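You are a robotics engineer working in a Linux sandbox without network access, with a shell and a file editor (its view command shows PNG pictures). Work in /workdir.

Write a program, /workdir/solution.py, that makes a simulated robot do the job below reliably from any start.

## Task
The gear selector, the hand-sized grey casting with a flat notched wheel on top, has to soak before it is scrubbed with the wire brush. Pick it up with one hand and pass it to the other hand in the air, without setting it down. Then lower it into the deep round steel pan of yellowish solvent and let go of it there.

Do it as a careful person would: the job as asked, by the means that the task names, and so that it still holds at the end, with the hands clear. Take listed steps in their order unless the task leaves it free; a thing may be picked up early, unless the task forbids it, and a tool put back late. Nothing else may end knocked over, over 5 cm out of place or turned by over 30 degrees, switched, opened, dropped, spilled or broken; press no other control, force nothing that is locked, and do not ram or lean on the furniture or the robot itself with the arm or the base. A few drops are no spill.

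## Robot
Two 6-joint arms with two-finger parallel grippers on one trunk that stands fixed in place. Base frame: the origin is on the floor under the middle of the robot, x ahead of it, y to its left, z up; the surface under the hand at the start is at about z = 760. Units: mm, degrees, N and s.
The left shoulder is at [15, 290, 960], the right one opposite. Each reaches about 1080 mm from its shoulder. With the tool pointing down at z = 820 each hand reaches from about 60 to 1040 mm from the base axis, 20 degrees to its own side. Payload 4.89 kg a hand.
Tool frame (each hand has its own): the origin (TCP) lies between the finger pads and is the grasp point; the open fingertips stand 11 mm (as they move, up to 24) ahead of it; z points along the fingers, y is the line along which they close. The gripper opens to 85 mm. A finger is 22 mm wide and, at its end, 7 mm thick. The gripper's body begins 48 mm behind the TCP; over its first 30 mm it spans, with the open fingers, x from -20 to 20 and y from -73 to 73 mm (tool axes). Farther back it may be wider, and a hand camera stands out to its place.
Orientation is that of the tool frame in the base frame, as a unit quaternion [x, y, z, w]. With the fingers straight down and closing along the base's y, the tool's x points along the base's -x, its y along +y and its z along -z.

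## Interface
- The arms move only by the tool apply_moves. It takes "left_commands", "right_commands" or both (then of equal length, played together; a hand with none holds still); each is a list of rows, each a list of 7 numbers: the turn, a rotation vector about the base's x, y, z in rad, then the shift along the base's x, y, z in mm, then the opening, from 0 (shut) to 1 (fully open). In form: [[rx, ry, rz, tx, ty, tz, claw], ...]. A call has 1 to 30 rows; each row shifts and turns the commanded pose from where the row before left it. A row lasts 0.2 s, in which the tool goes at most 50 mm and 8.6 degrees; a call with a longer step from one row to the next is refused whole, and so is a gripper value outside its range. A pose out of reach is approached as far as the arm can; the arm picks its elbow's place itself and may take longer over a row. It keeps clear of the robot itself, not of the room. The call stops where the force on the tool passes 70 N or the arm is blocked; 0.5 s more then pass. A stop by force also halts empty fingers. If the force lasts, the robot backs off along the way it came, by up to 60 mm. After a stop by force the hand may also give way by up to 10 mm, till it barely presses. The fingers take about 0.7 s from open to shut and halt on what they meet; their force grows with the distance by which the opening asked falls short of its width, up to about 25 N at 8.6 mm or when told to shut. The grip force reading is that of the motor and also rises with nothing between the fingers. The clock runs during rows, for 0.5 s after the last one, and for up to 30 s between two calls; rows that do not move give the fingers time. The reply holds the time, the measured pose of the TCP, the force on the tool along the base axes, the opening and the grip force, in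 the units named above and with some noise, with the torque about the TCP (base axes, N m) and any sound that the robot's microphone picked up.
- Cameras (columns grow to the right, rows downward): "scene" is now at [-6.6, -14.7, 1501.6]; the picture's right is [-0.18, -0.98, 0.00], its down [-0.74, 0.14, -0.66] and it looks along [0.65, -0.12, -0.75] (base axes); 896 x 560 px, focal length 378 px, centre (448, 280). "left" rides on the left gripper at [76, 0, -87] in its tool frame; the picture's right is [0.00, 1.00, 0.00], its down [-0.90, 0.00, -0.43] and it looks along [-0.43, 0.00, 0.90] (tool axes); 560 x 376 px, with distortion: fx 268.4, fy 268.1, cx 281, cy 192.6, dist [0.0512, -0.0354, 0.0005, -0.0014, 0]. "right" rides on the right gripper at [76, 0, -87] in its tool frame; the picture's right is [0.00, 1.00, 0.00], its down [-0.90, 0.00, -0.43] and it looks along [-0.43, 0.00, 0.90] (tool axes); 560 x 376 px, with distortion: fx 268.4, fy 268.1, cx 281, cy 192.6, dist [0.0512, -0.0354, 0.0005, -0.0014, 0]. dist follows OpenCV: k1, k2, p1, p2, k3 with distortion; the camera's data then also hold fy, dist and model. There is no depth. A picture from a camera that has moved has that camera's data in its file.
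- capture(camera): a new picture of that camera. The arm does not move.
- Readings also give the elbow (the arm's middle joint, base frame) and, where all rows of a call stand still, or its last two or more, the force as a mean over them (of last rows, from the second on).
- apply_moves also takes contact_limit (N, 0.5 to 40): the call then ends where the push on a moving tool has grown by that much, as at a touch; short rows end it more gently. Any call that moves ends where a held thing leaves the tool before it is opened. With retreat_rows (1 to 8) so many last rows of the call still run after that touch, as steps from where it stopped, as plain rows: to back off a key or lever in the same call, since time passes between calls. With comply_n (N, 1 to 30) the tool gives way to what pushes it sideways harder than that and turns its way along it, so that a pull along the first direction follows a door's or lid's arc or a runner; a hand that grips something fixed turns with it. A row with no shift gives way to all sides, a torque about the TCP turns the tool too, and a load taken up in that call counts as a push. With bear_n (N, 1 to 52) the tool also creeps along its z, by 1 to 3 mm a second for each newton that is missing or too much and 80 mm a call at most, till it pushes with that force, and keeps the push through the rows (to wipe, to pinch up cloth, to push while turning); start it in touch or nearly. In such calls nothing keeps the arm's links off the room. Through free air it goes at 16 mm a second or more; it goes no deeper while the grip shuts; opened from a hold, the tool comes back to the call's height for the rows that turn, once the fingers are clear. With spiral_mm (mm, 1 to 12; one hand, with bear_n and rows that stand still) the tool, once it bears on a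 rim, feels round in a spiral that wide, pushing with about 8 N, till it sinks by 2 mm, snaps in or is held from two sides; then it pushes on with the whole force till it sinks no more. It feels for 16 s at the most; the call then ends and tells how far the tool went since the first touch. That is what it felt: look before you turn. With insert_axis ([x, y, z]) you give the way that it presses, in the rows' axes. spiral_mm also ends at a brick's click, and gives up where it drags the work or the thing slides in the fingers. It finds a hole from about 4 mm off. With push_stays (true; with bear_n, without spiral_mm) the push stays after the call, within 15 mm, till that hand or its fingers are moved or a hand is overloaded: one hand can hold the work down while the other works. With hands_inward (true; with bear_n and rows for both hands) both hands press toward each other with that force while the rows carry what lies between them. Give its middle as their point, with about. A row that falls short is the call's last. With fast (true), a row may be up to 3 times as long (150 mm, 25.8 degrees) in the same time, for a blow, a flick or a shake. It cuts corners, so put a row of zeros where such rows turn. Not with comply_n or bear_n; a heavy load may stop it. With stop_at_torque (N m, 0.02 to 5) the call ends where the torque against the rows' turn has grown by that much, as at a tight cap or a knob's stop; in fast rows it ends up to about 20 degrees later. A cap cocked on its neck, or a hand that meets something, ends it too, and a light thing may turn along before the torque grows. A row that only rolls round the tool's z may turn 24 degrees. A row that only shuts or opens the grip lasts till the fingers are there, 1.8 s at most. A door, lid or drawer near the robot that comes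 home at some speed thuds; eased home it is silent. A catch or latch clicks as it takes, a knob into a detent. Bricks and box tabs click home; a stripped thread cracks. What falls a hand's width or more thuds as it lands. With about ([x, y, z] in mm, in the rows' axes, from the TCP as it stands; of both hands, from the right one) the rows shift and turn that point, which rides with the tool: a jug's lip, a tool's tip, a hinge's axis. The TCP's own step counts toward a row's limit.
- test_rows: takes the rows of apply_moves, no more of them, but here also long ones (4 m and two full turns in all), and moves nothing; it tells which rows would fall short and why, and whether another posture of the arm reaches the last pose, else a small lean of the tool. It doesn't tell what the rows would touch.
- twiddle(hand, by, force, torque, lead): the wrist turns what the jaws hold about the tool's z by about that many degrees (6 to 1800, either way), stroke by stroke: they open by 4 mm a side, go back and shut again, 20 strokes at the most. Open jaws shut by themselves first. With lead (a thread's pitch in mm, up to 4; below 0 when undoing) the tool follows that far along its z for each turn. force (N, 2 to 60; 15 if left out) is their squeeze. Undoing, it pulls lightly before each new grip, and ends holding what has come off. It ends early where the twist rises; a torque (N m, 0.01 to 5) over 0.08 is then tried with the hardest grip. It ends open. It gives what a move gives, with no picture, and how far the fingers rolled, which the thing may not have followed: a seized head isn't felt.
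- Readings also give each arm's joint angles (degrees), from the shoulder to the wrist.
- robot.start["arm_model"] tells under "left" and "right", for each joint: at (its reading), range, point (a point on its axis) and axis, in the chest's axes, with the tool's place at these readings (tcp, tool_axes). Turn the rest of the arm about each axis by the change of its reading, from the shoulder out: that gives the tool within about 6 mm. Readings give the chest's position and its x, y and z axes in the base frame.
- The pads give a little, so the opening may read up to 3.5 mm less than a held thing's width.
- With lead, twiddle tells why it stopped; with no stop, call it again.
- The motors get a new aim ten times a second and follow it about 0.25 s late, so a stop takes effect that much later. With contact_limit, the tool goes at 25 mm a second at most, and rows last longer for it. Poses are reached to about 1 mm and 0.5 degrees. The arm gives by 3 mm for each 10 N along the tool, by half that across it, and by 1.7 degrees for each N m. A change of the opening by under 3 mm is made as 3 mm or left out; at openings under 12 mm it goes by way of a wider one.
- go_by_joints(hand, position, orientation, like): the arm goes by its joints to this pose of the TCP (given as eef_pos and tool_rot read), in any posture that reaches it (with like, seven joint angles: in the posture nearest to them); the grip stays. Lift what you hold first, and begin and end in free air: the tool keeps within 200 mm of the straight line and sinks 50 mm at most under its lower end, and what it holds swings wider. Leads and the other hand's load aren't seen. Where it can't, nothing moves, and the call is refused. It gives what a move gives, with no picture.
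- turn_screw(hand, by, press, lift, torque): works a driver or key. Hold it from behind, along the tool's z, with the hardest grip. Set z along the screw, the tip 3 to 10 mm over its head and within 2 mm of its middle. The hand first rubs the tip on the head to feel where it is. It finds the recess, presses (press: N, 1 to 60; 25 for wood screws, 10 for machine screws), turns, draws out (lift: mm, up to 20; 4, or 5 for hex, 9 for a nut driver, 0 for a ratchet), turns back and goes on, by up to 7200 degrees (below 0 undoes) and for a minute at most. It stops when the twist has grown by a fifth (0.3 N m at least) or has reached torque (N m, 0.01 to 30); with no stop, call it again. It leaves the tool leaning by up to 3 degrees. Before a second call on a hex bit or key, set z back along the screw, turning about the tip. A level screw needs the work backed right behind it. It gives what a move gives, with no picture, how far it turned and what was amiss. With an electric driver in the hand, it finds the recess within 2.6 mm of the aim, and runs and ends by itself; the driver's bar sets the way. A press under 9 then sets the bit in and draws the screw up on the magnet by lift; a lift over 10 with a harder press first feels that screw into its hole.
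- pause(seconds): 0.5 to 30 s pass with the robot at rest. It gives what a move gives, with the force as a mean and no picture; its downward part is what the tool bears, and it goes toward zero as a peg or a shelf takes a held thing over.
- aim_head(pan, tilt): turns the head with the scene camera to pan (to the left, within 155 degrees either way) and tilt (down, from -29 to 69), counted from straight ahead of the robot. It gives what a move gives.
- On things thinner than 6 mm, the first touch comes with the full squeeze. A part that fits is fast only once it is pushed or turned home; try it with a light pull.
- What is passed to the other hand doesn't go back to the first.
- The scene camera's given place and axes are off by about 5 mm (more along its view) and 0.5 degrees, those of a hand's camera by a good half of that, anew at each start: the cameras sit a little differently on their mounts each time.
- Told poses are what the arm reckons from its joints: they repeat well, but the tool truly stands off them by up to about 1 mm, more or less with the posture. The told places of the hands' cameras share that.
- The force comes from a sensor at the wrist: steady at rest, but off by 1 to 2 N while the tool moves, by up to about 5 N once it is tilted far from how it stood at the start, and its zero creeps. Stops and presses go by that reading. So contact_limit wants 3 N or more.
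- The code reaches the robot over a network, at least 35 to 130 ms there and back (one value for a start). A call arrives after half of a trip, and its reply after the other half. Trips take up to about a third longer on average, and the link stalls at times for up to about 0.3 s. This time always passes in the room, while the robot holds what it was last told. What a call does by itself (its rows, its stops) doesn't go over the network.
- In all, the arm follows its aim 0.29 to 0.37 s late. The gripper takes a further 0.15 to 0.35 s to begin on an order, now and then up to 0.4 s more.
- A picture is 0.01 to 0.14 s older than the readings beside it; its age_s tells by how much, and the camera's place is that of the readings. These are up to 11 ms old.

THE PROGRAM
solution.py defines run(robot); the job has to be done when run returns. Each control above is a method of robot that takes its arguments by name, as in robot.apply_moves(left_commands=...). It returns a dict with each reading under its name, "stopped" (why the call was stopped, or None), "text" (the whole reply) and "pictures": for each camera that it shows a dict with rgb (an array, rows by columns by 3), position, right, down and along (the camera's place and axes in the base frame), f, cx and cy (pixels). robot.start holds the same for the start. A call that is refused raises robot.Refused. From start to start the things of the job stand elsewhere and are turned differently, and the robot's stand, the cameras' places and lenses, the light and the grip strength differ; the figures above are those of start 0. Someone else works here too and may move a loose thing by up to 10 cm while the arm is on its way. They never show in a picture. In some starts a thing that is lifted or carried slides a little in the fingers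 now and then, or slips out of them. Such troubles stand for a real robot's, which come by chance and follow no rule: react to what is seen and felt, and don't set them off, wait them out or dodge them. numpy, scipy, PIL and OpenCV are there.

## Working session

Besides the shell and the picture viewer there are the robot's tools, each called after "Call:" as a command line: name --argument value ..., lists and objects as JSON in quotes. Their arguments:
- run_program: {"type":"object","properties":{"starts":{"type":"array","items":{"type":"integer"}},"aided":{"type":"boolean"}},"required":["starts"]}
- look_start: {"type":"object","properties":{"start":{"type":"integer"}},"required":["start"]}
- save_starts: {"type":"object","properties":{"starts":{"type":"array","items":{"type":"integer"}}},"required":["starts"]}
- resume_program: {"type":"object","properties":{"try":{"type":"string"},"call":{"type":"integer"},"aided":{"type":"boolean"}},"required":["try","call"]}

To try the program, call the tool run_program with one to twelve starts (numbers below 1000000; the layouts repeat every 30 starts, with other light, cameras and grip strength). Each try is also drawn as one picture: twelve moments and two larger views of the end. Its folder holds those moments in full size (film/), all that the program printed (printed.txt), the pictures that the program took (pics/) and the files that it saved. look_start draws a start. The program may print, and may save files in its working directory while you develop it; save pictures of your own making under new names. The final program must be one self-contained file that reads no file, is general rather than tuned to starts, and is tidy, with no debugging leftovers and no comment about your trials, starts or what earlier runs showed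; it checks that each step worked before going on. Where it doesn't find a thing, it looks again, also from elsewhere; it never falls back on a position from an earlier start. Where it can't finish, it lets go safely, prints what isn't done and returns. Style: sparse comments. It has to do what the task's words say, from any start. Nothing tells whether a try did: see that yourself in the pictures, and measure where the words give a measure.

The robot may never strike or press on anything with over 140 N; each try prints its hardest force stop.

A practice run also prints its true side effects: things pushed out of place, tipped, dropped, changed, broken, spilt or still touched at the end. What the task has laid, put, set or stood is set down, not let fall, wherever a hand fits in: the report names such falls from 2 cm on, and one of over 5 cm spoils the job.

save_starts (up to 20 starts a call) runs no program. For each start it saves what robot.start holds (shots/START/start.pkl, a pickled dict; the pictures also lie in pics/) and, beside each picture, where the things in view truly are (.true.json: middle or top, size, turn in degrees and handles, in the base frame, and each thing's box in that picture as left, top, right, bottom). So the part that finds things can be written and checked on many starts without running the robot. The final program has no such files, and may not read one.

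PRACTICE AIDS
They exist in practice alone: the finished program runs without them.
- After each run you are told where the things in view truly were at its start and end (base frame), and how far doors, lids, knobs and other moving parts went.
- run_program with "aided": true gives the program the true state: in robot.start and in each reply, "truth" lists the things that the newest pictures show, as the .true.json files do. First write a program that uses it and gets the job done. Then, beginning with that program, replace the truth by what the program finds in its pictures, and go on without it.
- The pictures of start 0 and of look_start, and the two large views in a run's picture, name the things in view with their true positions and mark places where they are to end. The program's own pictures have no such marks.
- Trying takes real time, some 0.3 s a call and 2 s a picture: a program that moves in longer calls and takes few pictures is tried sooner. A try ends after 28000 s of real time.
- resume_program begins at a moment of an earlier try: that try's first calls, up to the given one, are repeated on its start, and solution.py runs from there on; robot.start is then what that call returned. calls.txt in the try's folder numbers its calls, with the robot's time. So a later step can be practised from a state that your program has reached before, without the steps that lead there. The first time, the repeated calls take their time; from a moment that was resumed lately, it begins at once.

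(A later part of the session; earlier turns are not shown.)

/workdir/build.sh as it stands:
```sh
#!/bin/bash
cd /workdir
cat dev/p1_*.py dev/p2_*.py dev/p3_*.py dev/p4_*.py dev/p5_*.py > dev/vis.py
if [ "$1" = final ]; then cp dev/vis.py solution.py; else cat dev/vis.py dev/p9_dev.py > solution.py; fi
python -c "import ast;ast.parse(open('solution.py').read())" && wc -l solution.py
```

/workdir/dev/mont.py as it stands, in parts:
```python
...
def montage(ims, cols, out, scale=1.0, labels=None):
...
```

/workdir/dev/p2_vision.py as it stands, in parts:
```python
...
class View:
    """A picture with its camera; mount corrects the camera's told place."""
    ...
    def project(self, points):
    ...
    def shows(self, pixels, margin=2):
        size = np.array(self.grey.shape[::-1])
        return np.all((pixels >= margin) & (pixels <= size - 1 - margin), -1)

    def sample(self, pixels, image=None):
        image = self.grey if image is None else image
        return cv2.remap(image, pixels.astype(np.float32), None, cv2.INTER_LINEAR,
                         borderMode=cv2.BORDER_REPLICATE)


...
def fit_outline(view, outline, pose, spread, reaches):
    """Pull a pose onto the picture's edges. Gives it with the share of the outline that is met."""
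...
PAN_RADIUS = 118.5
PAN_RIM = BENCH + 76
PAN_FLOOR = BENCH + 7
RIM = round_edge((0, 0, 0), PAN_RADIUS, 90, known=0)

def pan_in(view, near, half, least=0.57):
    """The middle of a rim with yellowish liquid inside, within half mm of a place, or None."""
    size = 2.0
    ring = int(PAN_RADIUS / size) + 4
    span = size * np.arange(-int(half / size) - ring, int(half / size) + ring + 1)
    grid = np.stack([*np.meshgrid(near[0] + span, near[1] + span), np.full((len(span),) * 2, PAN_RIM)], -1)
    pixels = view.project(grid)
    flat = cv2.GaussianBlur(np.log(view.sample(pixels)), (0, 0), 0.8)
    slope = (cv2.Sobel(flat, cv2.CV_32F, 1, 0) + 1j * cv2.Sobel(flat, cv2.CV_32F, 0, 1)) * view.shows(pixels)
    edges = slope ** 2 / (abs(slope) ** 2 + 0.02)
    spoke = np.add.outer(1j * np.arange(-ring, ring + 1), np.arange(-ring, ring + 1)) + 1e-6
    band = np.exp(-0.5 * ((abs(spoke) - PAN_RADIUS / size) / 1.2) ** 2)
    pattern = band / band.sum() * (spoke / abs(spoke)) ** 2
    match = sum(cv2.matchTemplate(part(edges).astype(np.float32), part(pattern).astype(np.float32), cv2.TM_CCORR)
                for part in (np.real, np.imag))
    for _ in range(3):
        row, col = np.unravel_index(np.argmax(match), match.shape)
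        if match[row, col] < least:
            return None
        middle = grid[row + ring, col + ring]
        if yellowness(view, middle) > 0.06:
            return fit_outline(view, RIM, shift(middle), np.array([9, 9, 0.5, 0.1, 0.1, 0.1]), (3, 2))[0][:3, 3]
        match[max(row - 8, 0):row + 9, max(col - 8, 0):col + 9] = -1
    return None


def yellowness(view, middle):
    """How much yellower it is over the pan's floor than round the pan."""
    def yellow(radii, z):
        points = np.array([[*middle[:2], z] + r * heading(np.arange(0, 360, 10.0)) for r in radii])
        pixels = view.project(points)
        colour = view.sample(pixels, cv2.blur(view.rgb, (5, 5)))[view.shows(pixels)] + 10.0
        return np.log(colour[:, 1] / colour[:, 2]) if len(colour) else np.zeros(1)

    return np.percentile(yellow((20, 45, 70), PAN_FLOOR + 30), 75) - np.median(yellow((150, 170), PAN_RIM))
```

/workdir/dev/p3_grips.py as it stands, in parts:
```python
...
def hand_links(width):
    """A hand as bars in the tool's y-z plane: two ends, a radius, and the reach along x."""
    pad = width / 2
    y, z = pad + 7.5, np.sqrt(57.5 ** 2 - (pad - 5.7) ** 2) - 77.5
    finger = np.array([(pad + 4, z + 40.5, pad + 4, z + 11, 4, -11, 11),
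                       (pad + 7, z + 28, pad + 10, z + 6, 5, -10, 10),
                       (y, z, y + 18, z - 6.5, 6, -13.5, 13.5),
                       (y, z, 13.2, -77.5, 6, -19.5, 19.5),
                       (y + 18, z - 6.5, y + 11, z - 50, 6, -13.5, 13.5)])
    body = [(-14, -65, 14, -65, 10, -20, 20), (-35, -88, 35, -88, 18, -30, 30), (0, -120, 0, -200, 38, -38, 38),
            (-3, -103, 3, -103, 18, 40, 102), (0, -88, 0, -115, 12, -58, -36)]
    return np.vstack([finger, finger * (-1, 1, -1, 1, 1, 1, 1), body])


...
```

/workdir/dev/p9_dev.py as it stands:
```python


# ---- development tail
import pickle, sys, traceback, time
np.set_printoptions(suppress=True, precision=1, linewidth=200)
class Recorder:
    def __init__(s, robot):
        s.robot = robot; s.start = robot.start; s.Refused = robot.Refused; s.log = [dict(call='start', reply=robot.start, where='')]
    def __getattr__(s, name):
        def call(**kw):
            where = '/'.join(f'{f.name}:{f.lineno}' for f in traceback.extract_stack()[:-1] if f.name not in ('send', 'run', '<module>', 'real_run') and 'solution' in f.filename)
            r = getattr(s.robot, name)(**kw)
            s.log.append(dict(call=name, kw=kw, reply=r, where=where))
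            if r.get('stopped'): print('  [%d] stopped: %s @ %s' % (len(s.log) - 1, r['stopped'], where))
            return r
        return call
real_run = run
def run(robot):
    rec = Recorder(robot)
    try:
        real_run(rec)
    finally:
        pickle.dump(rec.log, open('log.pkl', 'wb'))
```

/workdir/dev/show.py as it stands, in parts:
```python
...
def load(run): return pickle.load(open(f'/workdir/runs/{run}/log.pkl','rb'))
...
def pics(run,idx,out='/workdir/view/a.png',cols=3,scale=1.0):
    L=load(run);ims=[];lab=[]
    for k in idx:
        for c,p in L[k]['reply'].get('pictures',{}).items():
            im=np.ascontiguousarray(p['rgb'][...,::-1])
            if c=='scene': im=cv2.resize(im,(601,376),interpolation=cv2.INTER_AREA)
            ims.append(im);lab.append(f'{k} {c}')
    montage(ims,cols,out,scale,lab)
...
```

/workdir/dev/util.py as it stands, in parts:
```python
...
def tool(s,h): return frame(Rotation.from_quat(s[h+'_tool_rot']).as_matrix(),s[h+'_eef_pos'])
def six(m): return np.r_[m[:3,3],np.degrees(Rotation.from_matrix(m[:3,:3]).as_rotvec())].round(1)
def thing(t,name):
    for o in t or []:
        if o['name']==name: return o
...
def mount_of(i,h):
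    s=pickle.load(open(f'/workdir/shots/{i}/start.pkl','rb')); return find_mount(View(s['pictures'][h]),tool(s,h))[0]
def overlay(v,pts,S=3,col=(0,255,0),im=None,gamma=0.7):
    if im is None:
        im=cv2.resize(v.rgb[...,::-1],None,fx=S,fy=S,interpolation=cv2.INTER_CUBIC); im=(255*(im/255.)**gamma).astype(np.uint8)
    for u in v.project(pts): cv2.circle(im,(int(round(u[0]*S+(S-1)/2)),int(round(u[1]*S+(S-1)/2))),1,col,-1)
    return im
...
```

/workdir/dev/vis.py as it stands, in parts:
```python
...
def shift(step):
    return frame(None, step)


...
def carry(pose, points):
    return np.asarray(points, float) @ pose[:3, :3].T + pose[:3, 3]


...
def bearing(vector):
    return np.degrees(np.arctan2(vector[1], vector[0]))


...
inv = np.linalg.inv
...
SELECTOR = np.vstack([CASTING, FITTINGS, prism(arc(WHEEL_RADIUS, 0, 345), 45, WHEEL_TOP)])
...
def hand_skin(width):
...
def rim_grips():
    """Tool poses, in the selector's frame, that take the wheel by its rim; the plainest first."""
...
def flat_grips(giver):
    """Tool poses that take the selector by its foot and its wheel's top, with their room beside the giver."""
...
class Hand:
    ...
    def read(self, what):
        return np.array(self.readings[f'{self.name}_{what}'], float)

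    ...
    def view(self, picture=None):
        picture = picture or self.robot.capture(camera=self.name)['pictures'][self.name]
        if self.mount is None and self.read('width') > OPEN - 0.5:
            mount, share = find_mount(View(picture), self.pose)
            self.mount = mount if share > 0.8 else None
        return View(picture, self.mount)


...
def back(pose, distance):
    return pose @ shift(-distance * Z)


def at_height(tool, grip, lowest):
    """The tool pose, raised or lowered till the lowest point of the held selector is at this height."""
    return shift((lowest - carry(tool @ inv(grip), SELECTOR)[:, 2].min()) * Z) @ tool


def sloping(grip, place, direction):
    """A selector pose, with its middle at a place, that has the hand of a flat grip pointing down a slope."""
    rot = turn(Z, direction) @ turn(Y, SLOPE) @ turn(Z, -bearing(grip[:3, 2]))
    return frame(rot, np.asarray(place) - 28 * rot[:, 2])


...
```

View /workdir/view/a.png

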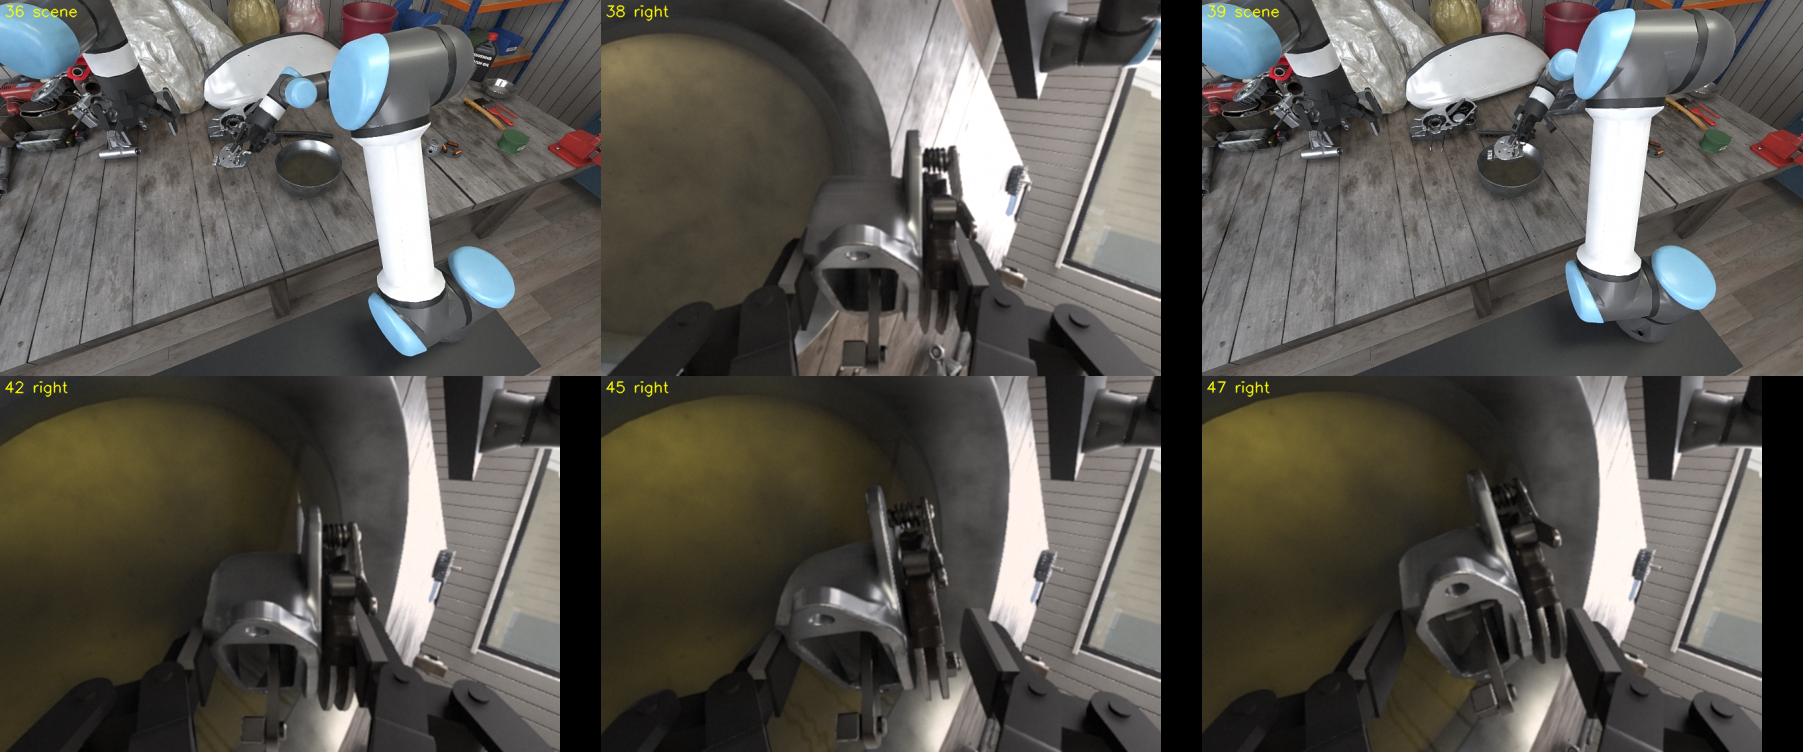

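```bash
cd /workdir; cat > /tmp/t.py <<'E'
import sys;sys.path.insert(0,'/workdir/dev')
from show import *
import glob
pics('009_start9',[1,35,3,33],cols=2,scale=1.4)
for i in range(30):
    s=pickle.load(open(f'shots/{i}/start.pkl','rb'))
    t=json.load(open(glob.glob(f'shots/{i}/pics/*scene*.true.json')[0]))['things']
    p=thing(t,'parts wash pan');g=thing(t,'gear selector')
    f=pan_in(View(s['pictures']['scene']),(650,0),600)
    print(i,p and p['centre'],None if f is None else f.round(),g and (g['centre'],g['yaw']),[o['name'] for o in t if o['name'] not in('parts wash pan','gear selector','selector wheel','wire brush')], s['left_eef_pos'],s['right_eef_pos'],s['head pan, tilt'])
E
python /tmp/t.py
```

```text
0 [567.0, -186.0, 798.0] [ 557. -187.  836.] ([820.0, 148.0, 788.0], -163.0) ['roller lever'] [549.5, 109.0, 1065.3] [624.4, -413.2, 1135.7] [-10.5, 48.4]
1 [521.0, -379.0, 798.0] [ 526. -374.  836.] ([1029.0, 120.0, 788.0], 6.0) [] [553.5, 86.4, 1118.4] [479.9, -353.6, 1052.6] [-22.4, 40.7]
2 [485.0, -116.0, 798.0] [ 478. -120.  836.] ([974.0, 55.0, 788.0], 130.0) [] [544.9, 132.1, 1057.9] [505.8, -240.4, 1110.1] [-9.9, 46.1]
3 [568.0, -214.0, 798.0] [ 572. -214.  836.] ([778.0, 282.0, 788.0], 3.0) ['roller lever'] [534.7, 167.4, 1058.0] [589.5, -300.6, 1088.7] [-12.0, 46.7]
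4 [521.0, -129.0, 798.0] [ 509. -127.  836.] ([819.0, 147.0, 788.0], 41.0) ['roller lever'] [580.4, 274.7, 1080.3] [513.9, -224.2, 1149.7] [-14.4, 50.8]
5 [539.0, -69.0, 798.0] [539. -62. 836.] ([805.0, 78.0, 788.0], 144.0) ['domed hub cap', 'roller lever'] [587.2, 229.3, 1108.2] [586.3, -228.8, 1048.0] [12.4, 46.4]
6 [501.0, 12.0, 798.0] [504.  15. 836.] ([819.0, 92.0, 788.0], -108.0) [] [493.9, 264.3, 1065.8] [583.0, -183.0, 1134.1] [-13.3, 43.0]
7 [567.0, 90.0, 798.0] [569.  84. 836.] ([1021.0, 193.0, 788.0], 161.0) [] [569.1, 289.8, 1140.1] [541.4, -144.5, 1151.4] [23.7, 43.6]
8 [453.0, -131.0, 798.0] [ 464. -131.  836.] ([908.0, 106.0, 788.0], -75.0) ['domed hub cap'] [536.1, 164.0, 1127.9] [589.2, -290.1, 1121.0] [8.4, 47.1]
9 [480.0, -30.0, 798.0] [481. -28. 836.] ([738.0, 99.0, 788.0], 79.0) ['roller lever'] [521.8, 204.5, 1071.4] [526.3, -192.4, 1142.5] [16.3, 59.5]
10 [607.0, -287.0, 798.0] [ 604. -293.  836.] ([847.0, 216.0, 788.0], 80.0) ['roller lever'] [553.7, 86.6, 1119.9] [629.0, -478.4, 1123.6] [-4.5, 52.0]
11 [499.0, -22.0, 798.0] [509. -10. 836.] ([778.0, 133.0, 788.0], 88.0) ['roller lever'] [565.5, 268.0, 1071.7] [541.0, -146.3, 1092.1] [1.5, 58.3]
12 [626.0, -295.0, 798.0] [ 621. -296.  836.] ([834.0, 94.0, 788.0], -154.0) [] [548.2, 117.3, 1127.8] [645.8, -452.5, 1064.4] [-20.7, 49.8]
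13 [544.0, -353.0, 798.0] [ 536. -345.  836.] ([952.0, 118.0, 788.0], -72.0) ['spark plug', 'cylinder head'] [436.5, 513.1, 1051.3] [490.0, -392.6, 1064.9] [-22.1, 56.6]
14 [607.0, -207.0, 798.0] [ 614. -197.  836.] ([869.0, 91.0, 788.0], 169.0) [] [543.3, 141.1, 1099.0] [539.1, -362.7, 1059.5] [-21.9, 56.5]
15 [453.0, -290.0, 798.0] [ 458. -290.  836.] ([975.0, 49.0, 788.0], -178.0) ['domed hub cap'] [550.1, 107.7, 1053.0] [560.9, -410.3, 1066.9] [-20.4, 53.5]
16 [609.0, -188.0, 798.0] [ 599. -190.  836.] ([876.0, 91.0, 788.0], 28.0) ['roller lever'] [544.0, 135.3, 1104.5] [544.7, -299.5, 1117.5] [-22.8, 47.0]
17 [543.0, -45.0, 798.0] [540. -40. 836.] ([883.0, 101.0, 788.0], 157.0) ['domed hub cap', 'steel strap', 'flywheel side crankcase'] [583.2, 312.0, 1111.1] [695.3, -287.6, 1048.7] [10.2, 41.4]
18 [576.0, -24.0, 798.0] [578. -20. 836.] ([983.0, 105.0, 788.0], -73.0) [] [522.9, 203.3, 1129.9] [523.4, -200.0, 1113.7] [-1.0, 53.1]
19 [520.0, -342.0, 798.0] [ 526. -336.  836.] ([824.0, 80.0, 788.0], -4.0) [] [474.3, -4.6, 1134.2] [502.3, -365.7, 1077.7] [-4.9, 56.9]
20 [535.0, -254.0, 798.0] [ 547. -254.  836.] ([874.0, 189.0, 788.0], -158.0) ['domed hub cap'] [543.3, 138.8, 1117.2] [614.2, -311.9, 1121.1] [-11.8, 55.2]
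21 [576.0, -13.0, 798.0] [580. -11. 836.] ([926.0, 120.0, 788.0], 56.0) [] [520.5, 208.1, 1066.4] [551.0, -231.8, 1049.6] [20.8, 42.0]
22 [600.0, -221.0, 798.0] [ 592. -225.  836.] ([1048.0, 197.0, 788.0], 95.0) ['spark plug', 'cylinder head'] [414.8, 576.7, 1097.3] [527.8, -312.9, 1126.4] [-17.0, 53.3]
23 [635.0, -372.0, 798.0] [ 631. -371.  836.] ([890.0, 104.0, 788.0], -167.0) [] [473.5, 26.8, 1137.3] [484.8, -343.7, 1135.1] [-26.3, 35.9]
24 [477.0, -212.0, 798.0] [ 481. -206.  836.] ([833.0, 92.0, 788.0], 23.0) ['roller lever', 'lever roller', 'domed hub cap'] [548.7, 116.1, 1060.3] [533.5, -339.1, 1047.9] [-5.5, 55.9]
25 [533.0, -363.0, 798.0] [ 538. -365.  836.] ([1034.0, 103.0, 788.0], -5.0) ['spark plug', 'cylinder head'] [446.8, 507.4, 1135.5] [519.0, -388.0, 1061.5] [-26.8, 50.2]
26 [540.0, -248.0, 798.0] [ 545. -249.  836.] ([887.0, 144.0, 788.0], -26.0) ['roller lever'] [549.0, 111.7, 1068.8] [495.3, -261.7, 1102.8] [-15.3, 58.5]
27 [615.0, 87.0, 798.0] [627.  88. 836.] ([965.0, 211.0, 788.0], -17.0) [] [524.1, 409.3, 1149.6] [544.1, -132.1, 1083.6] [26.1, 41.9]
28 [536.0, -251.0, 798.0] [ 527. -239.  836.] ([870.0, 88.0, 788.0], 164.0) ['spark plug', 'cylinder head'] [411.6, 546.7, 1100.6] [579.8, -348.8, 1093.0] [-17.4, 47.9]
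29 [628.0, 39.0, 798.0] [632.  35. 836.] ([936.0, 162.0, 788.0], 12.0) ['roller lever'] [619.0, 379.6, 1098.4] [531.1, -179.2, 1085.1] [20.2, 48.3]
```

View /workdir/view/a.png

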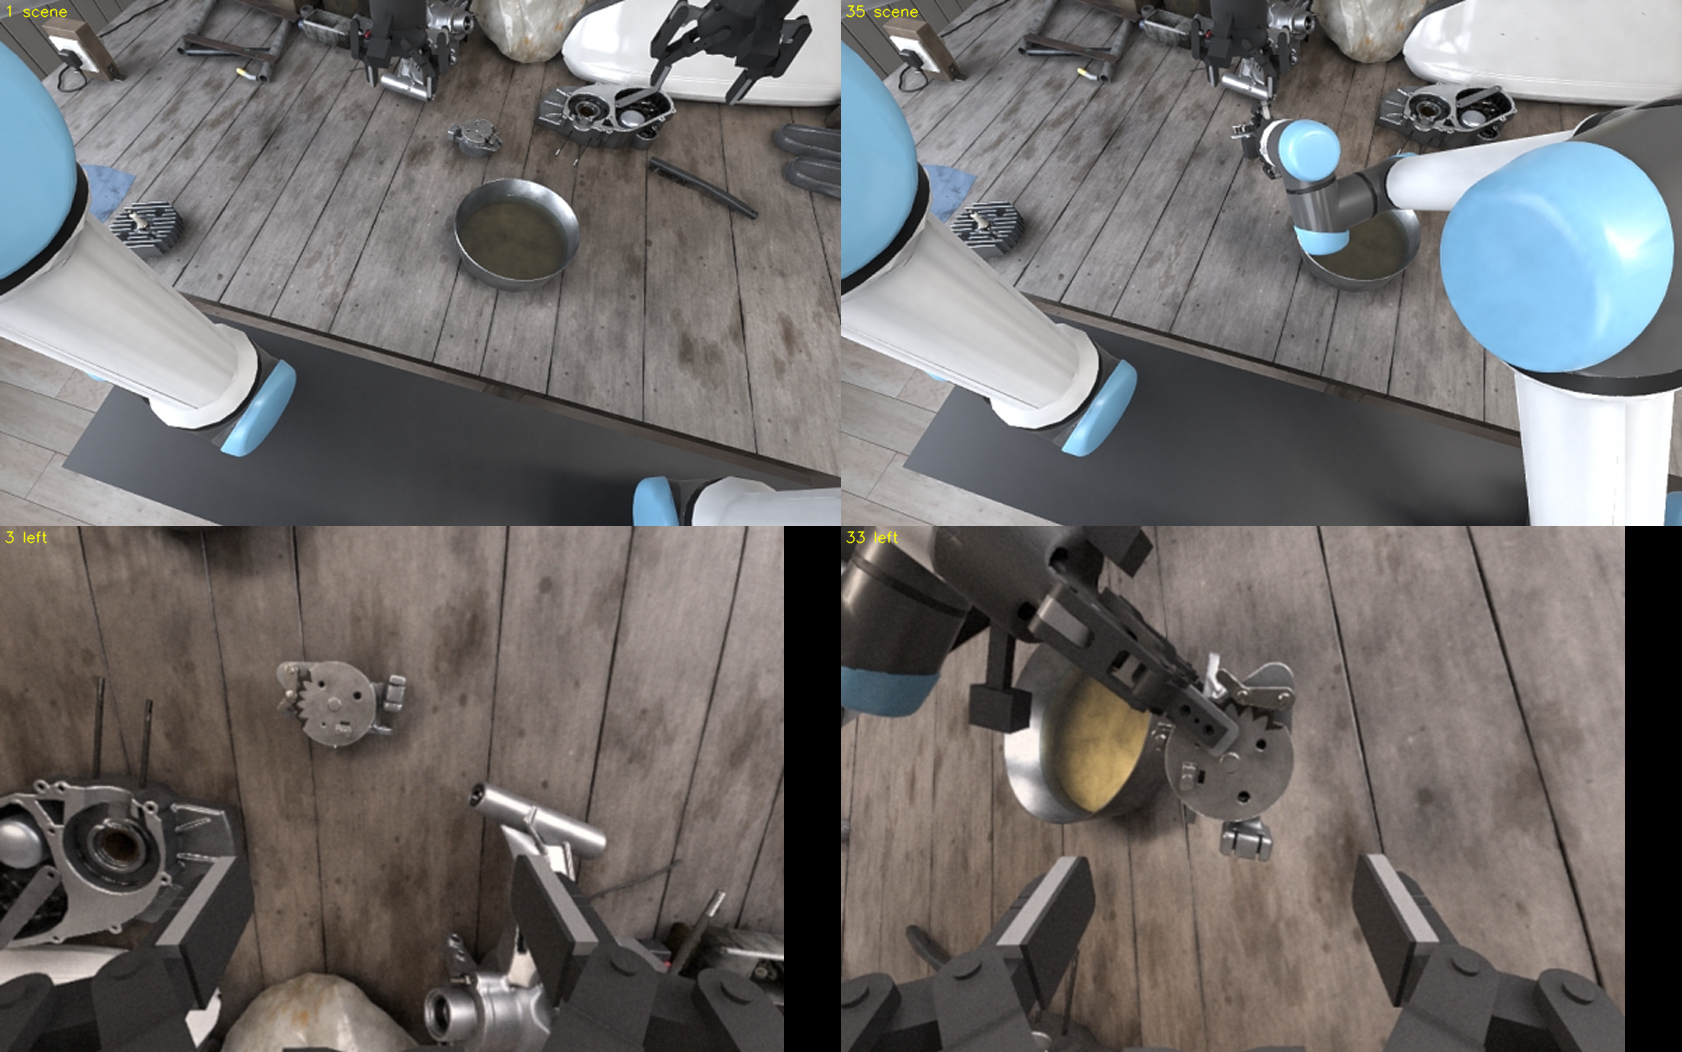

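```bash
cd /workdir; cat > /tmp/t.py <<'E'
import sys;sys.path.insert(0,'/workdir/dev')
from show import *
def wall_room(points, pan):
    p=np.column_stack([np.hypot(*(points[:,:2]-pan[:2]).T),points[:,2]])
    a,b=np.array([105,PAN_FLOOR]),np.array([116,PAN_RIM])
    share=np.clip((p-a)@(b-a)/((b-a)@(b-a)),0,1)
    off=p-a-share[:,None]*(b-a)
    d=np.linalg.norm(off,axis=1)*np.where((off[:,0]>0)&(p[:,1]<PAN_RIM),-1,1)
    return d.min(),points[d.argmin()]
L=load('009_start12')
for k,w in ((41,55.3),(44,70.4),(46,71.3)):
    T=tool(L[k]['reply'],'right')
    for pan in ((626,-295),(629,-304)):
        d,p=wall_room(carry(T,hand_skin(w)),np.array(pan,float));print(k,pan,round(d,1),carry(inv(T),p).round(),p.round())
for k in (45,47,51): print(k,thing(L[k]['reply']['truth'],'parts wash pan'))
G=[f for r,f in flat_grips(next(rim_grips())) ][0]
for r,f in flat_grips(next(rim_grips()))[:8]: print(round(r,1),six(f),bearing(-f[:3,2]))
import itertools
for slope in (35,38,40,42,45):
  for wopen in (64,70):
    import vis; vis.SLOPE=slope
    t0=at_height(sloping(G,(0,0,0),0)@G,G,PAN_FLOOR)
    part=carry(t0@inv(G),SELECTOR)
    up=np.sign(t0[2,1])
    t1=t0@shift(up*(wopen-55)/2*Y)
    hand=np.vstack([carry(t0,hand_skin(55))]+[carry(back(t1,d),hand_skin(wopen)) for d in range(0,70,10)])
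    hand=hand[hand[:,2]<PAN_RIM+30]
    best=max((min(wall_room(part,np.array(c,float))[0],wall_room(hand,np.array(c,float))[0]),c) for c in itertools.product(range(-50,10,2),range(-30,31,3)))
    print(slope,wopen,best,hand[:,2].min().round())
E
python /tmp/t.py
```

```text
41 (626, -295) 3.7 [ 30. -53. -88.] [ 640. -408.  839.]
41 (629, -304) 11.9 [ 30. -53. -88.] [ 640. -408.  839.]
44 (626, -295) 4.2 [ 30. -53. -88.] [ 640. -407.  839.]
44 (629, -304) 12.6 [ 30. -53. -88.] [ 640. -407.  839.]
46 (626, -295) 3.4 [ 14. -57. -84.] [ 657. -404.  838.]
46 (629, -304) 9.8 [ 30. -53. -88.] [ 644. -413.  844.]
45 {'name': 'parts wash pan', 'centre': [627.0, -297.0, 798.0], 'size': [240.0, 234.0, 76.0], 'yaw': 176.0, 'tilt': 0, 'foot_top_z': [760.0, 836.0]}
47 {'name': 'parts wash pan', 'centre': [629.0, -304.0, 798.0], 'size': [240.0, 234.0, 76.0], 'yaw': 176.0, 'tilt': 0, 'foot_top_z': [760.0, 836.0]}
51 {'name': 'parts wash pan', 'centre': [629.0, -304.0, 798.0], 'size': [240.0, 234.0, 76.0], 'yaw': 176.0, 'tilt': 0, 'foot_top_z': [760.0, 836.0]}
6.7 [-19.7 -20.4  27.4  33.8 107.3 107.3] -125.00000000000001
6.7 [-19.7 -20.4  27.4 -86.9  27.4 -27.4] -125.00000000000001
6.6 [-21.8 -19.7  27.4 -87.8  23.5 -23.5] -120.00000000000001
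6.6 [-21.8 -19.7  27.4  29.6 110.4 110.4] -120.00000000000001
5.8 [-23.4 -17.8  27.4  33.8 107.3 107.3] -125.00000000000001
5.8 [-23.4 -17.8  27.4 -86.9  27.4 -27.4] -125.00000000000001
4.2 [-21.4 -18.6  27.4  37.9 104.1 104.1] -130.0
4.2 [-21.4 -18.6  27.4 -86.   31.3 -31.3] -130.0
35 64 (np.float64(4.570363707073824), (-32, -9)) 787.0
35 70 (np.float64(4.039100662858054), (-32, -9)) 787.0
38 64 (np.float64(8.651360536499666), (-28, -9)) 789.0
38 70 (np.float64(8.126608503045206), (-28, -6)) 789.0
40 64 (np.float64(10.356419039719285), (-26, -6)) 790.0
40 70 (np.float64(10.356419039719285), (-26, -6)) 790.0
42 64 (np.float64(13.336509669094243), (-24, -9)) 791.0
42 70 (np.float64(13.539241949155278), (-22, -3)) 791.0
45 64 (np.float64(17.02900151739405), (-20, -6)) 793.0
45 70 (np.float64(17.046966853044093), (-20, -6)) 793.0
```

```bash
cd /workdir; python - <<'E'
s=open('dev/p3_grips.py').read()
s=s.replace("""                       (y + 18, z - 6.5, y + 11, z - 50, 6, -13.5, 13.5)])""","""                       (y + 18, z - 6.5, 62, z - 54, 6, -13.5, 13.5),
                       (30, -83.5, 62, z - 54, 6, -13.5, 13.5)])""")
open('dev/p3_grips.py','w').write(s)
E
./build.sh; python /tmp/t.py
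```

```text
750 solution.py
41 (626, -295) 2.4 [ 14. -65. -84.] [ 657. -403.  827.]
41 (629, -304) 11.7 [ 14. -65. -84.] [ 657. -403.  827.]
44 (626, -295) 0.6 [ 14. -65. -87.] [ 658. -405.  829.]
44 (629, -304) 9.9 [ 14. -65. -87.] [ 658. -405.  829.]
46 (626, -295) -5.1 [ 14. -65. -88.] [ 661. -411.  834.]
46 (629, -304) 4.3 [ 14. -65. -88.] [ 661. -411.  834.]
45 {'name': 'parts wash pan', 'centre': [627.0, -297.0, 798.0], 'size': [240.0, 234.0, 76.0], 'yaw': 176.0, 'tilt': 0, 'foot_top_z': [760.0, 836.0]}
47 {'name': 'parts wash pan', 'centre': [629.0, -304.0, 798.0], 'size': [240.0, 234.0, 76.0], 'yaw': 176.0, 'tilt': 0, 'foot_top_z': [760.0, 836.0]}
51 {'name': 'parts wash pan', 'centre': [629.0, -304.0, 798.0], 'size': [240.0, 234.0, 76.0], 'yaw': 176.0, 'tilt': 0, 'foot_top_z': [760.0, 836.0]}
6.7 [-19.7 -20.4  27.4  33.8 107.3 107.3] -125.00000000000001
6.7 [-19.7 -20.4  27.4 -86.9  27.4 -27.4] -125.00000000000001
6.6 [-21.8 -19.7  27.4 -87.8  23.5 -23.5] -120.00000000000001
6.6 [-21.8 -19.7  27.4  29.6 110.4 110.4] -120.00000000000001
5.8 [-23.4 -17.8  27.4  33.8 107.3 107.3] -125.00000000000001
5.8 [-23.4 -17.8  27.4 -86.9  27.4 -27.4] -125.00000000000001
4.2 [-21.4 -18.6  27.4  37.9 104.1 104.1] -130.0
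4.2 [-21.4 -18.6  27.4 -86.   31.3 -31.3] -130.0
35 64 (np.float64(2.128618465819626), (-32, 0)) 787.0
35 70 (np.float64(3.2638194807519927), (-32, -3)) 787.0
38 64 (np.float64(4.8972869321508155), (-32, -9)) 789.0
38 70 (np.float64(6.72963973960715), (-30, -9)) 789.0
40 64 (np.float64(8.231619871500707), (-28, -6)) 790.0
40 70 (np.float64(9.643539331007565), (-28, -12)) 790.0
42 64 (np.float64(10.60591016472716), (-26, -6)) 791.0
42 70 (np.float64(11.406179968733332), (-26, -9)) 791.0
45 64 (np.float64(13.377510447442894), (-24, -6)) 793.0
45 70 (np.float64(13.377510447442894), (-24, -6)) 793.0
```

```bash
cd /workdir; cat > /tmp/t.py <<'E'
import sys;sys.path.insert(0,'/workdir/dev')
from show import *
import glob
ims=[];lab=[]
for i in range(30):
    s=pickle.load(open(f'shots/{i}/start.pkl','rb'))
    t=json.load(open(glob.glob(f'shots/{i}/pics/*scene*.true.json')[0]))['things']
    g=thing(t,'selector wheel')['pivot']
    v=View(s['pictures']['scene'])
    sp=np.arange(300,-300,-2.0)
    gx,gy=np.meshgrid(sp,sp,indexing='ij')
    grid=np.stack([g[0]+gx,g[1]+gy,0*gx+800],-1)
    im=v.sample(v.project(grid),v.rgb)[...,::-1].copy()
    im=(255*(im/255.)**0.7).astype(np.uint8)
    cv2.circle(im,(150,150),51,(0,255,0),1)
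    ims.append(im);lab.append(f'{i} {g[0]:.0f},{g[1]:.0f}')
montage(ims,6,'view/a.png',1.0,lab)
E
python /tmp/t.py
```

```text
Traceback (most recent call last):
  File "/tmp/t.py", line 8, in <module>
    g=thing(t,'selector wheel')['pivot']
      ~~~~~~~~~~~~~~~~~~~~~~~~~^^^^^^^^^
TypeError: 'NoneType' object is not subscriptable
```

View /workdir/view/a.png

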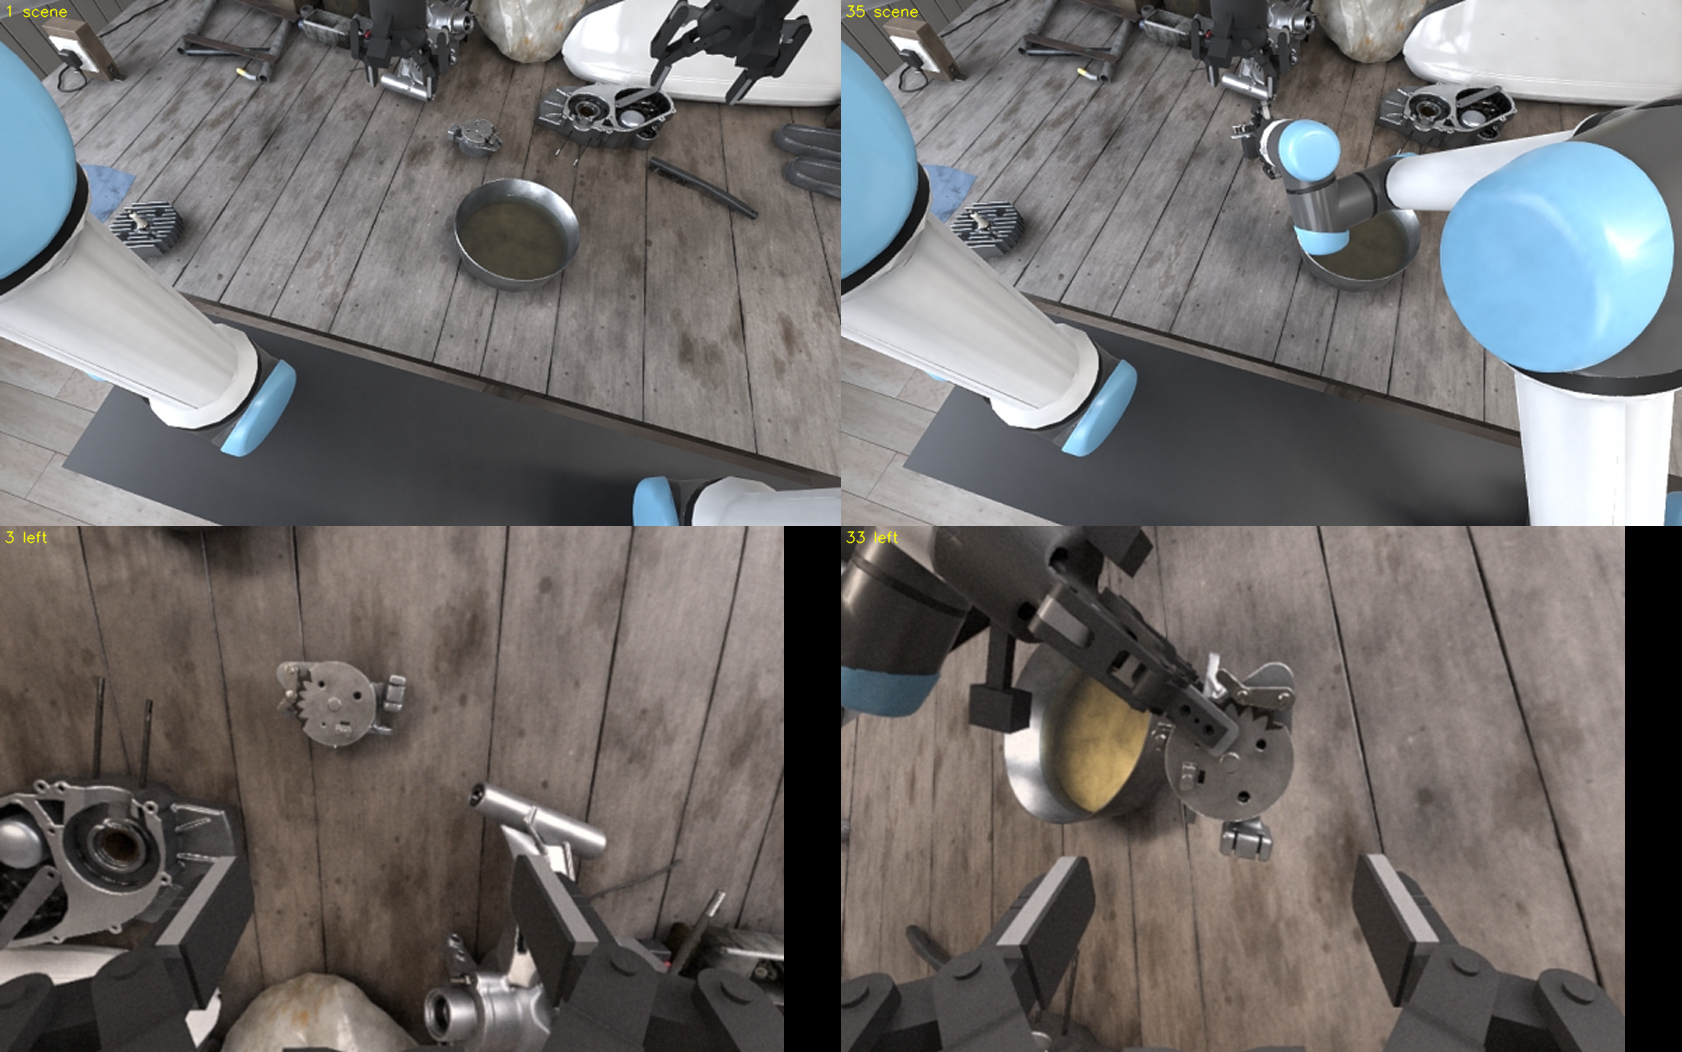

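```bash
cd /workdir; sed -i "s/g=thing(t,'selector wheel')\['pivot'\]/g=thing(t,'gear selector')['centre']/" /tmp/t.py; python /tmp/t.py
```

```text
(no output)
```

View /workdir/view/a.png

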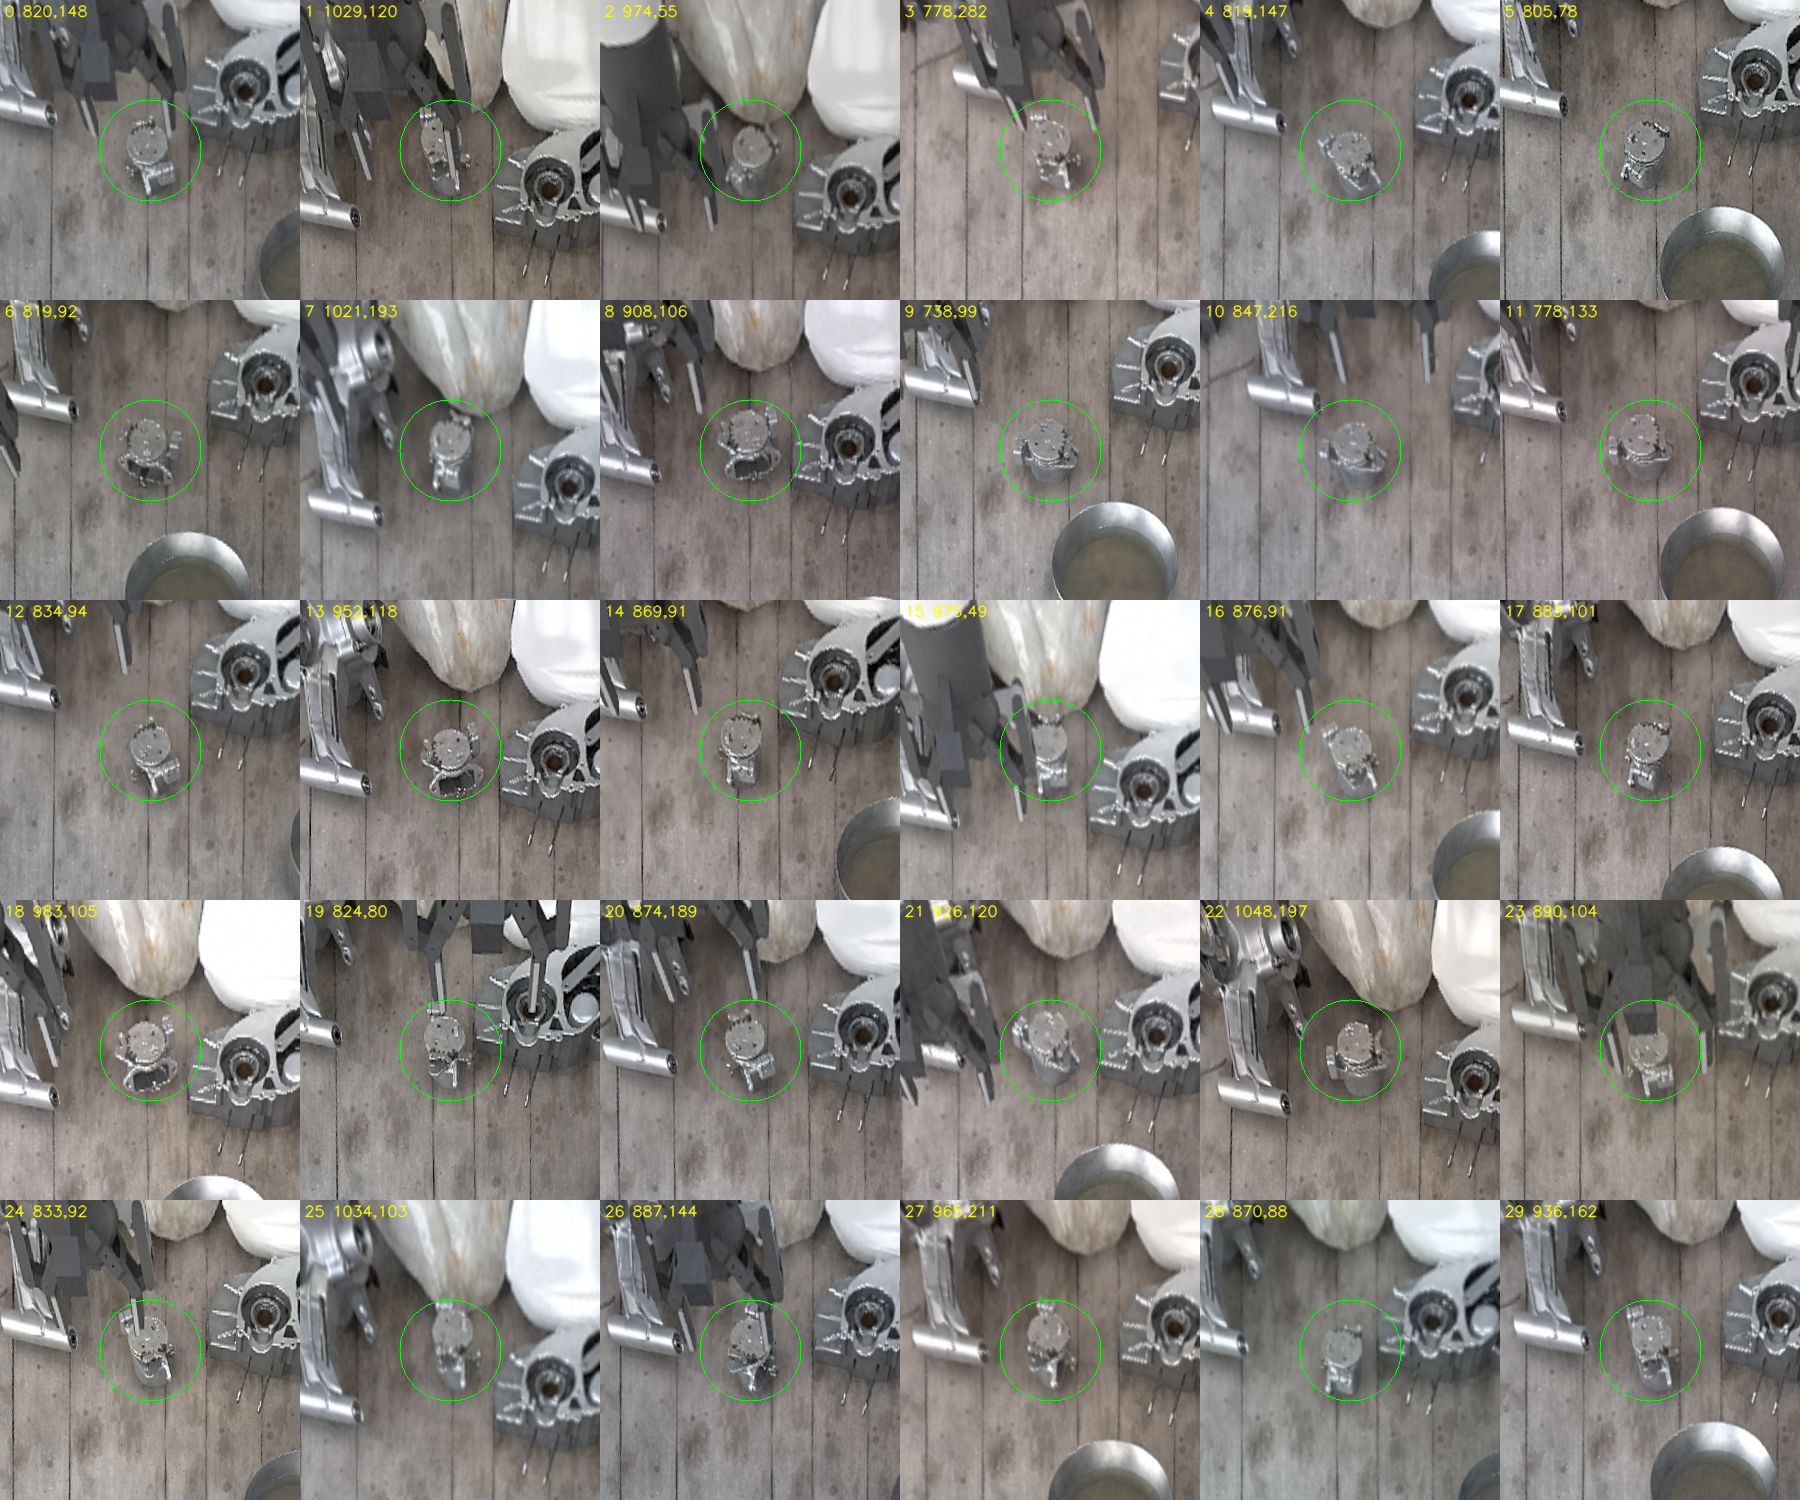

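```bash
cd /workdir; python - <<'E'
s=open('dev/p2_vision.py').read()
a=s.index('def pan_in(');b=s.index('def yellowness')
s=s[:a]+'''def pan_in(view, near, half):
    """The middle of a rim with yellowish liquid inside, within half mm of a place, or None."""
    size = 2.0
    ring = int(PAN_RADIUS / size) + 4
    span = size * np.arange(-int(half / size) - ring, int(half / size) + ring + 1)
    grid = np.stack([*np.meshgrid(near[0] + span, near[1] + span), np.full((len(span),) * 2, PAN_RIM)], -1)
    pixels = view.project(grid)
    flat = cv2.GaussianBlur(np.log(view.sample(pixels)), (0, 0), 0.8)
    shown = view.shows(pixels)
    slope = (cv2.Sobel(flat, cv2.CV_32F, 1, 0) + 1j * cv2.Sobel(flat, cv2.CV_32F, 0, 1)) * shown
    edges = slope ** 2 / (abs(slope) ** 2 + 0.02)
    spoke = np.add.outer(1j * np.arange(-ring, ring + 1), np.arange(-ring, ring + 1)) + 1e-6
    band = np.exp(-0.5 * ((abs(spoke) - PAN_RADIUS / size) / 1.2) ** 2)
    band /= band.sum()
    pattern = band * (spoke / abs(spoke)) ** 2
    match = correlate(edges.real, pattern.real) + correlate(edges.imag, pattern.imag)
    match /= np.maximum(correlate(shown, band), 0.4)
    for _ in range(3):
        row, col = np.unravel_index(np.argmax(match), match.shape)
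        middle = grid[row + ring, col + ring]
        if DEBUG: print('   pan', middle, match[row, col], correlate(shown, band)[row, col], yellowness(view, middle))
        if match[row, col] < 0.57:
            return None
        if yellowness(view, middle) > 0.06:
            return fit_outline(view, RIM, shift(middle), np.array([9, 9, 0.5, 0.1, 0.1, 0.1]), (3, 2))[0][:3, 3]
        match[max(row - 8, 0):row + 9, max(col - 8, 0):col + 9] = -1
    return None


DEBUG = True


def correlate(image, pattern):
    return cv2.matchTemplate(image.astype(np.float32), pattern.astype(np.float32), cv2.TM_CCORR)


'''+s[b:]
open('dev/p2_vision.py','w').write(s)
E
./build.sh; cat > /tmp/t.py <<'E'
import sys;sys.path.insert(0,'/workdir/dev')
from show import *
L=load('009_start12');m=mount_of(12,'right')
ims=[]
for k in (26,38,42):
    v=View(L[k]['reply']['pictures']['right'],m)
    print(k,pan_in(v,(621,-296),130))
    im=overlay(v,RIM[:,:3]+(626,-295,836),S=2)
    ims.append(im)
montage(ims[1:],2,'view/a.png',0.8)
E
python /tmp/t.py
```

```text
760 solution.py
   pan [ 653. -232.  836.] 0.26482052 0.2026847 -0.026433032506550214
26 None
   pan [ 629. -292.  836.] 0.32166263 0.510983 0.16397241812575797
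38 None
   pan [ 629. -290.  836.] 0.54409266 0.38489282 0.0839208920711883
42 None
```

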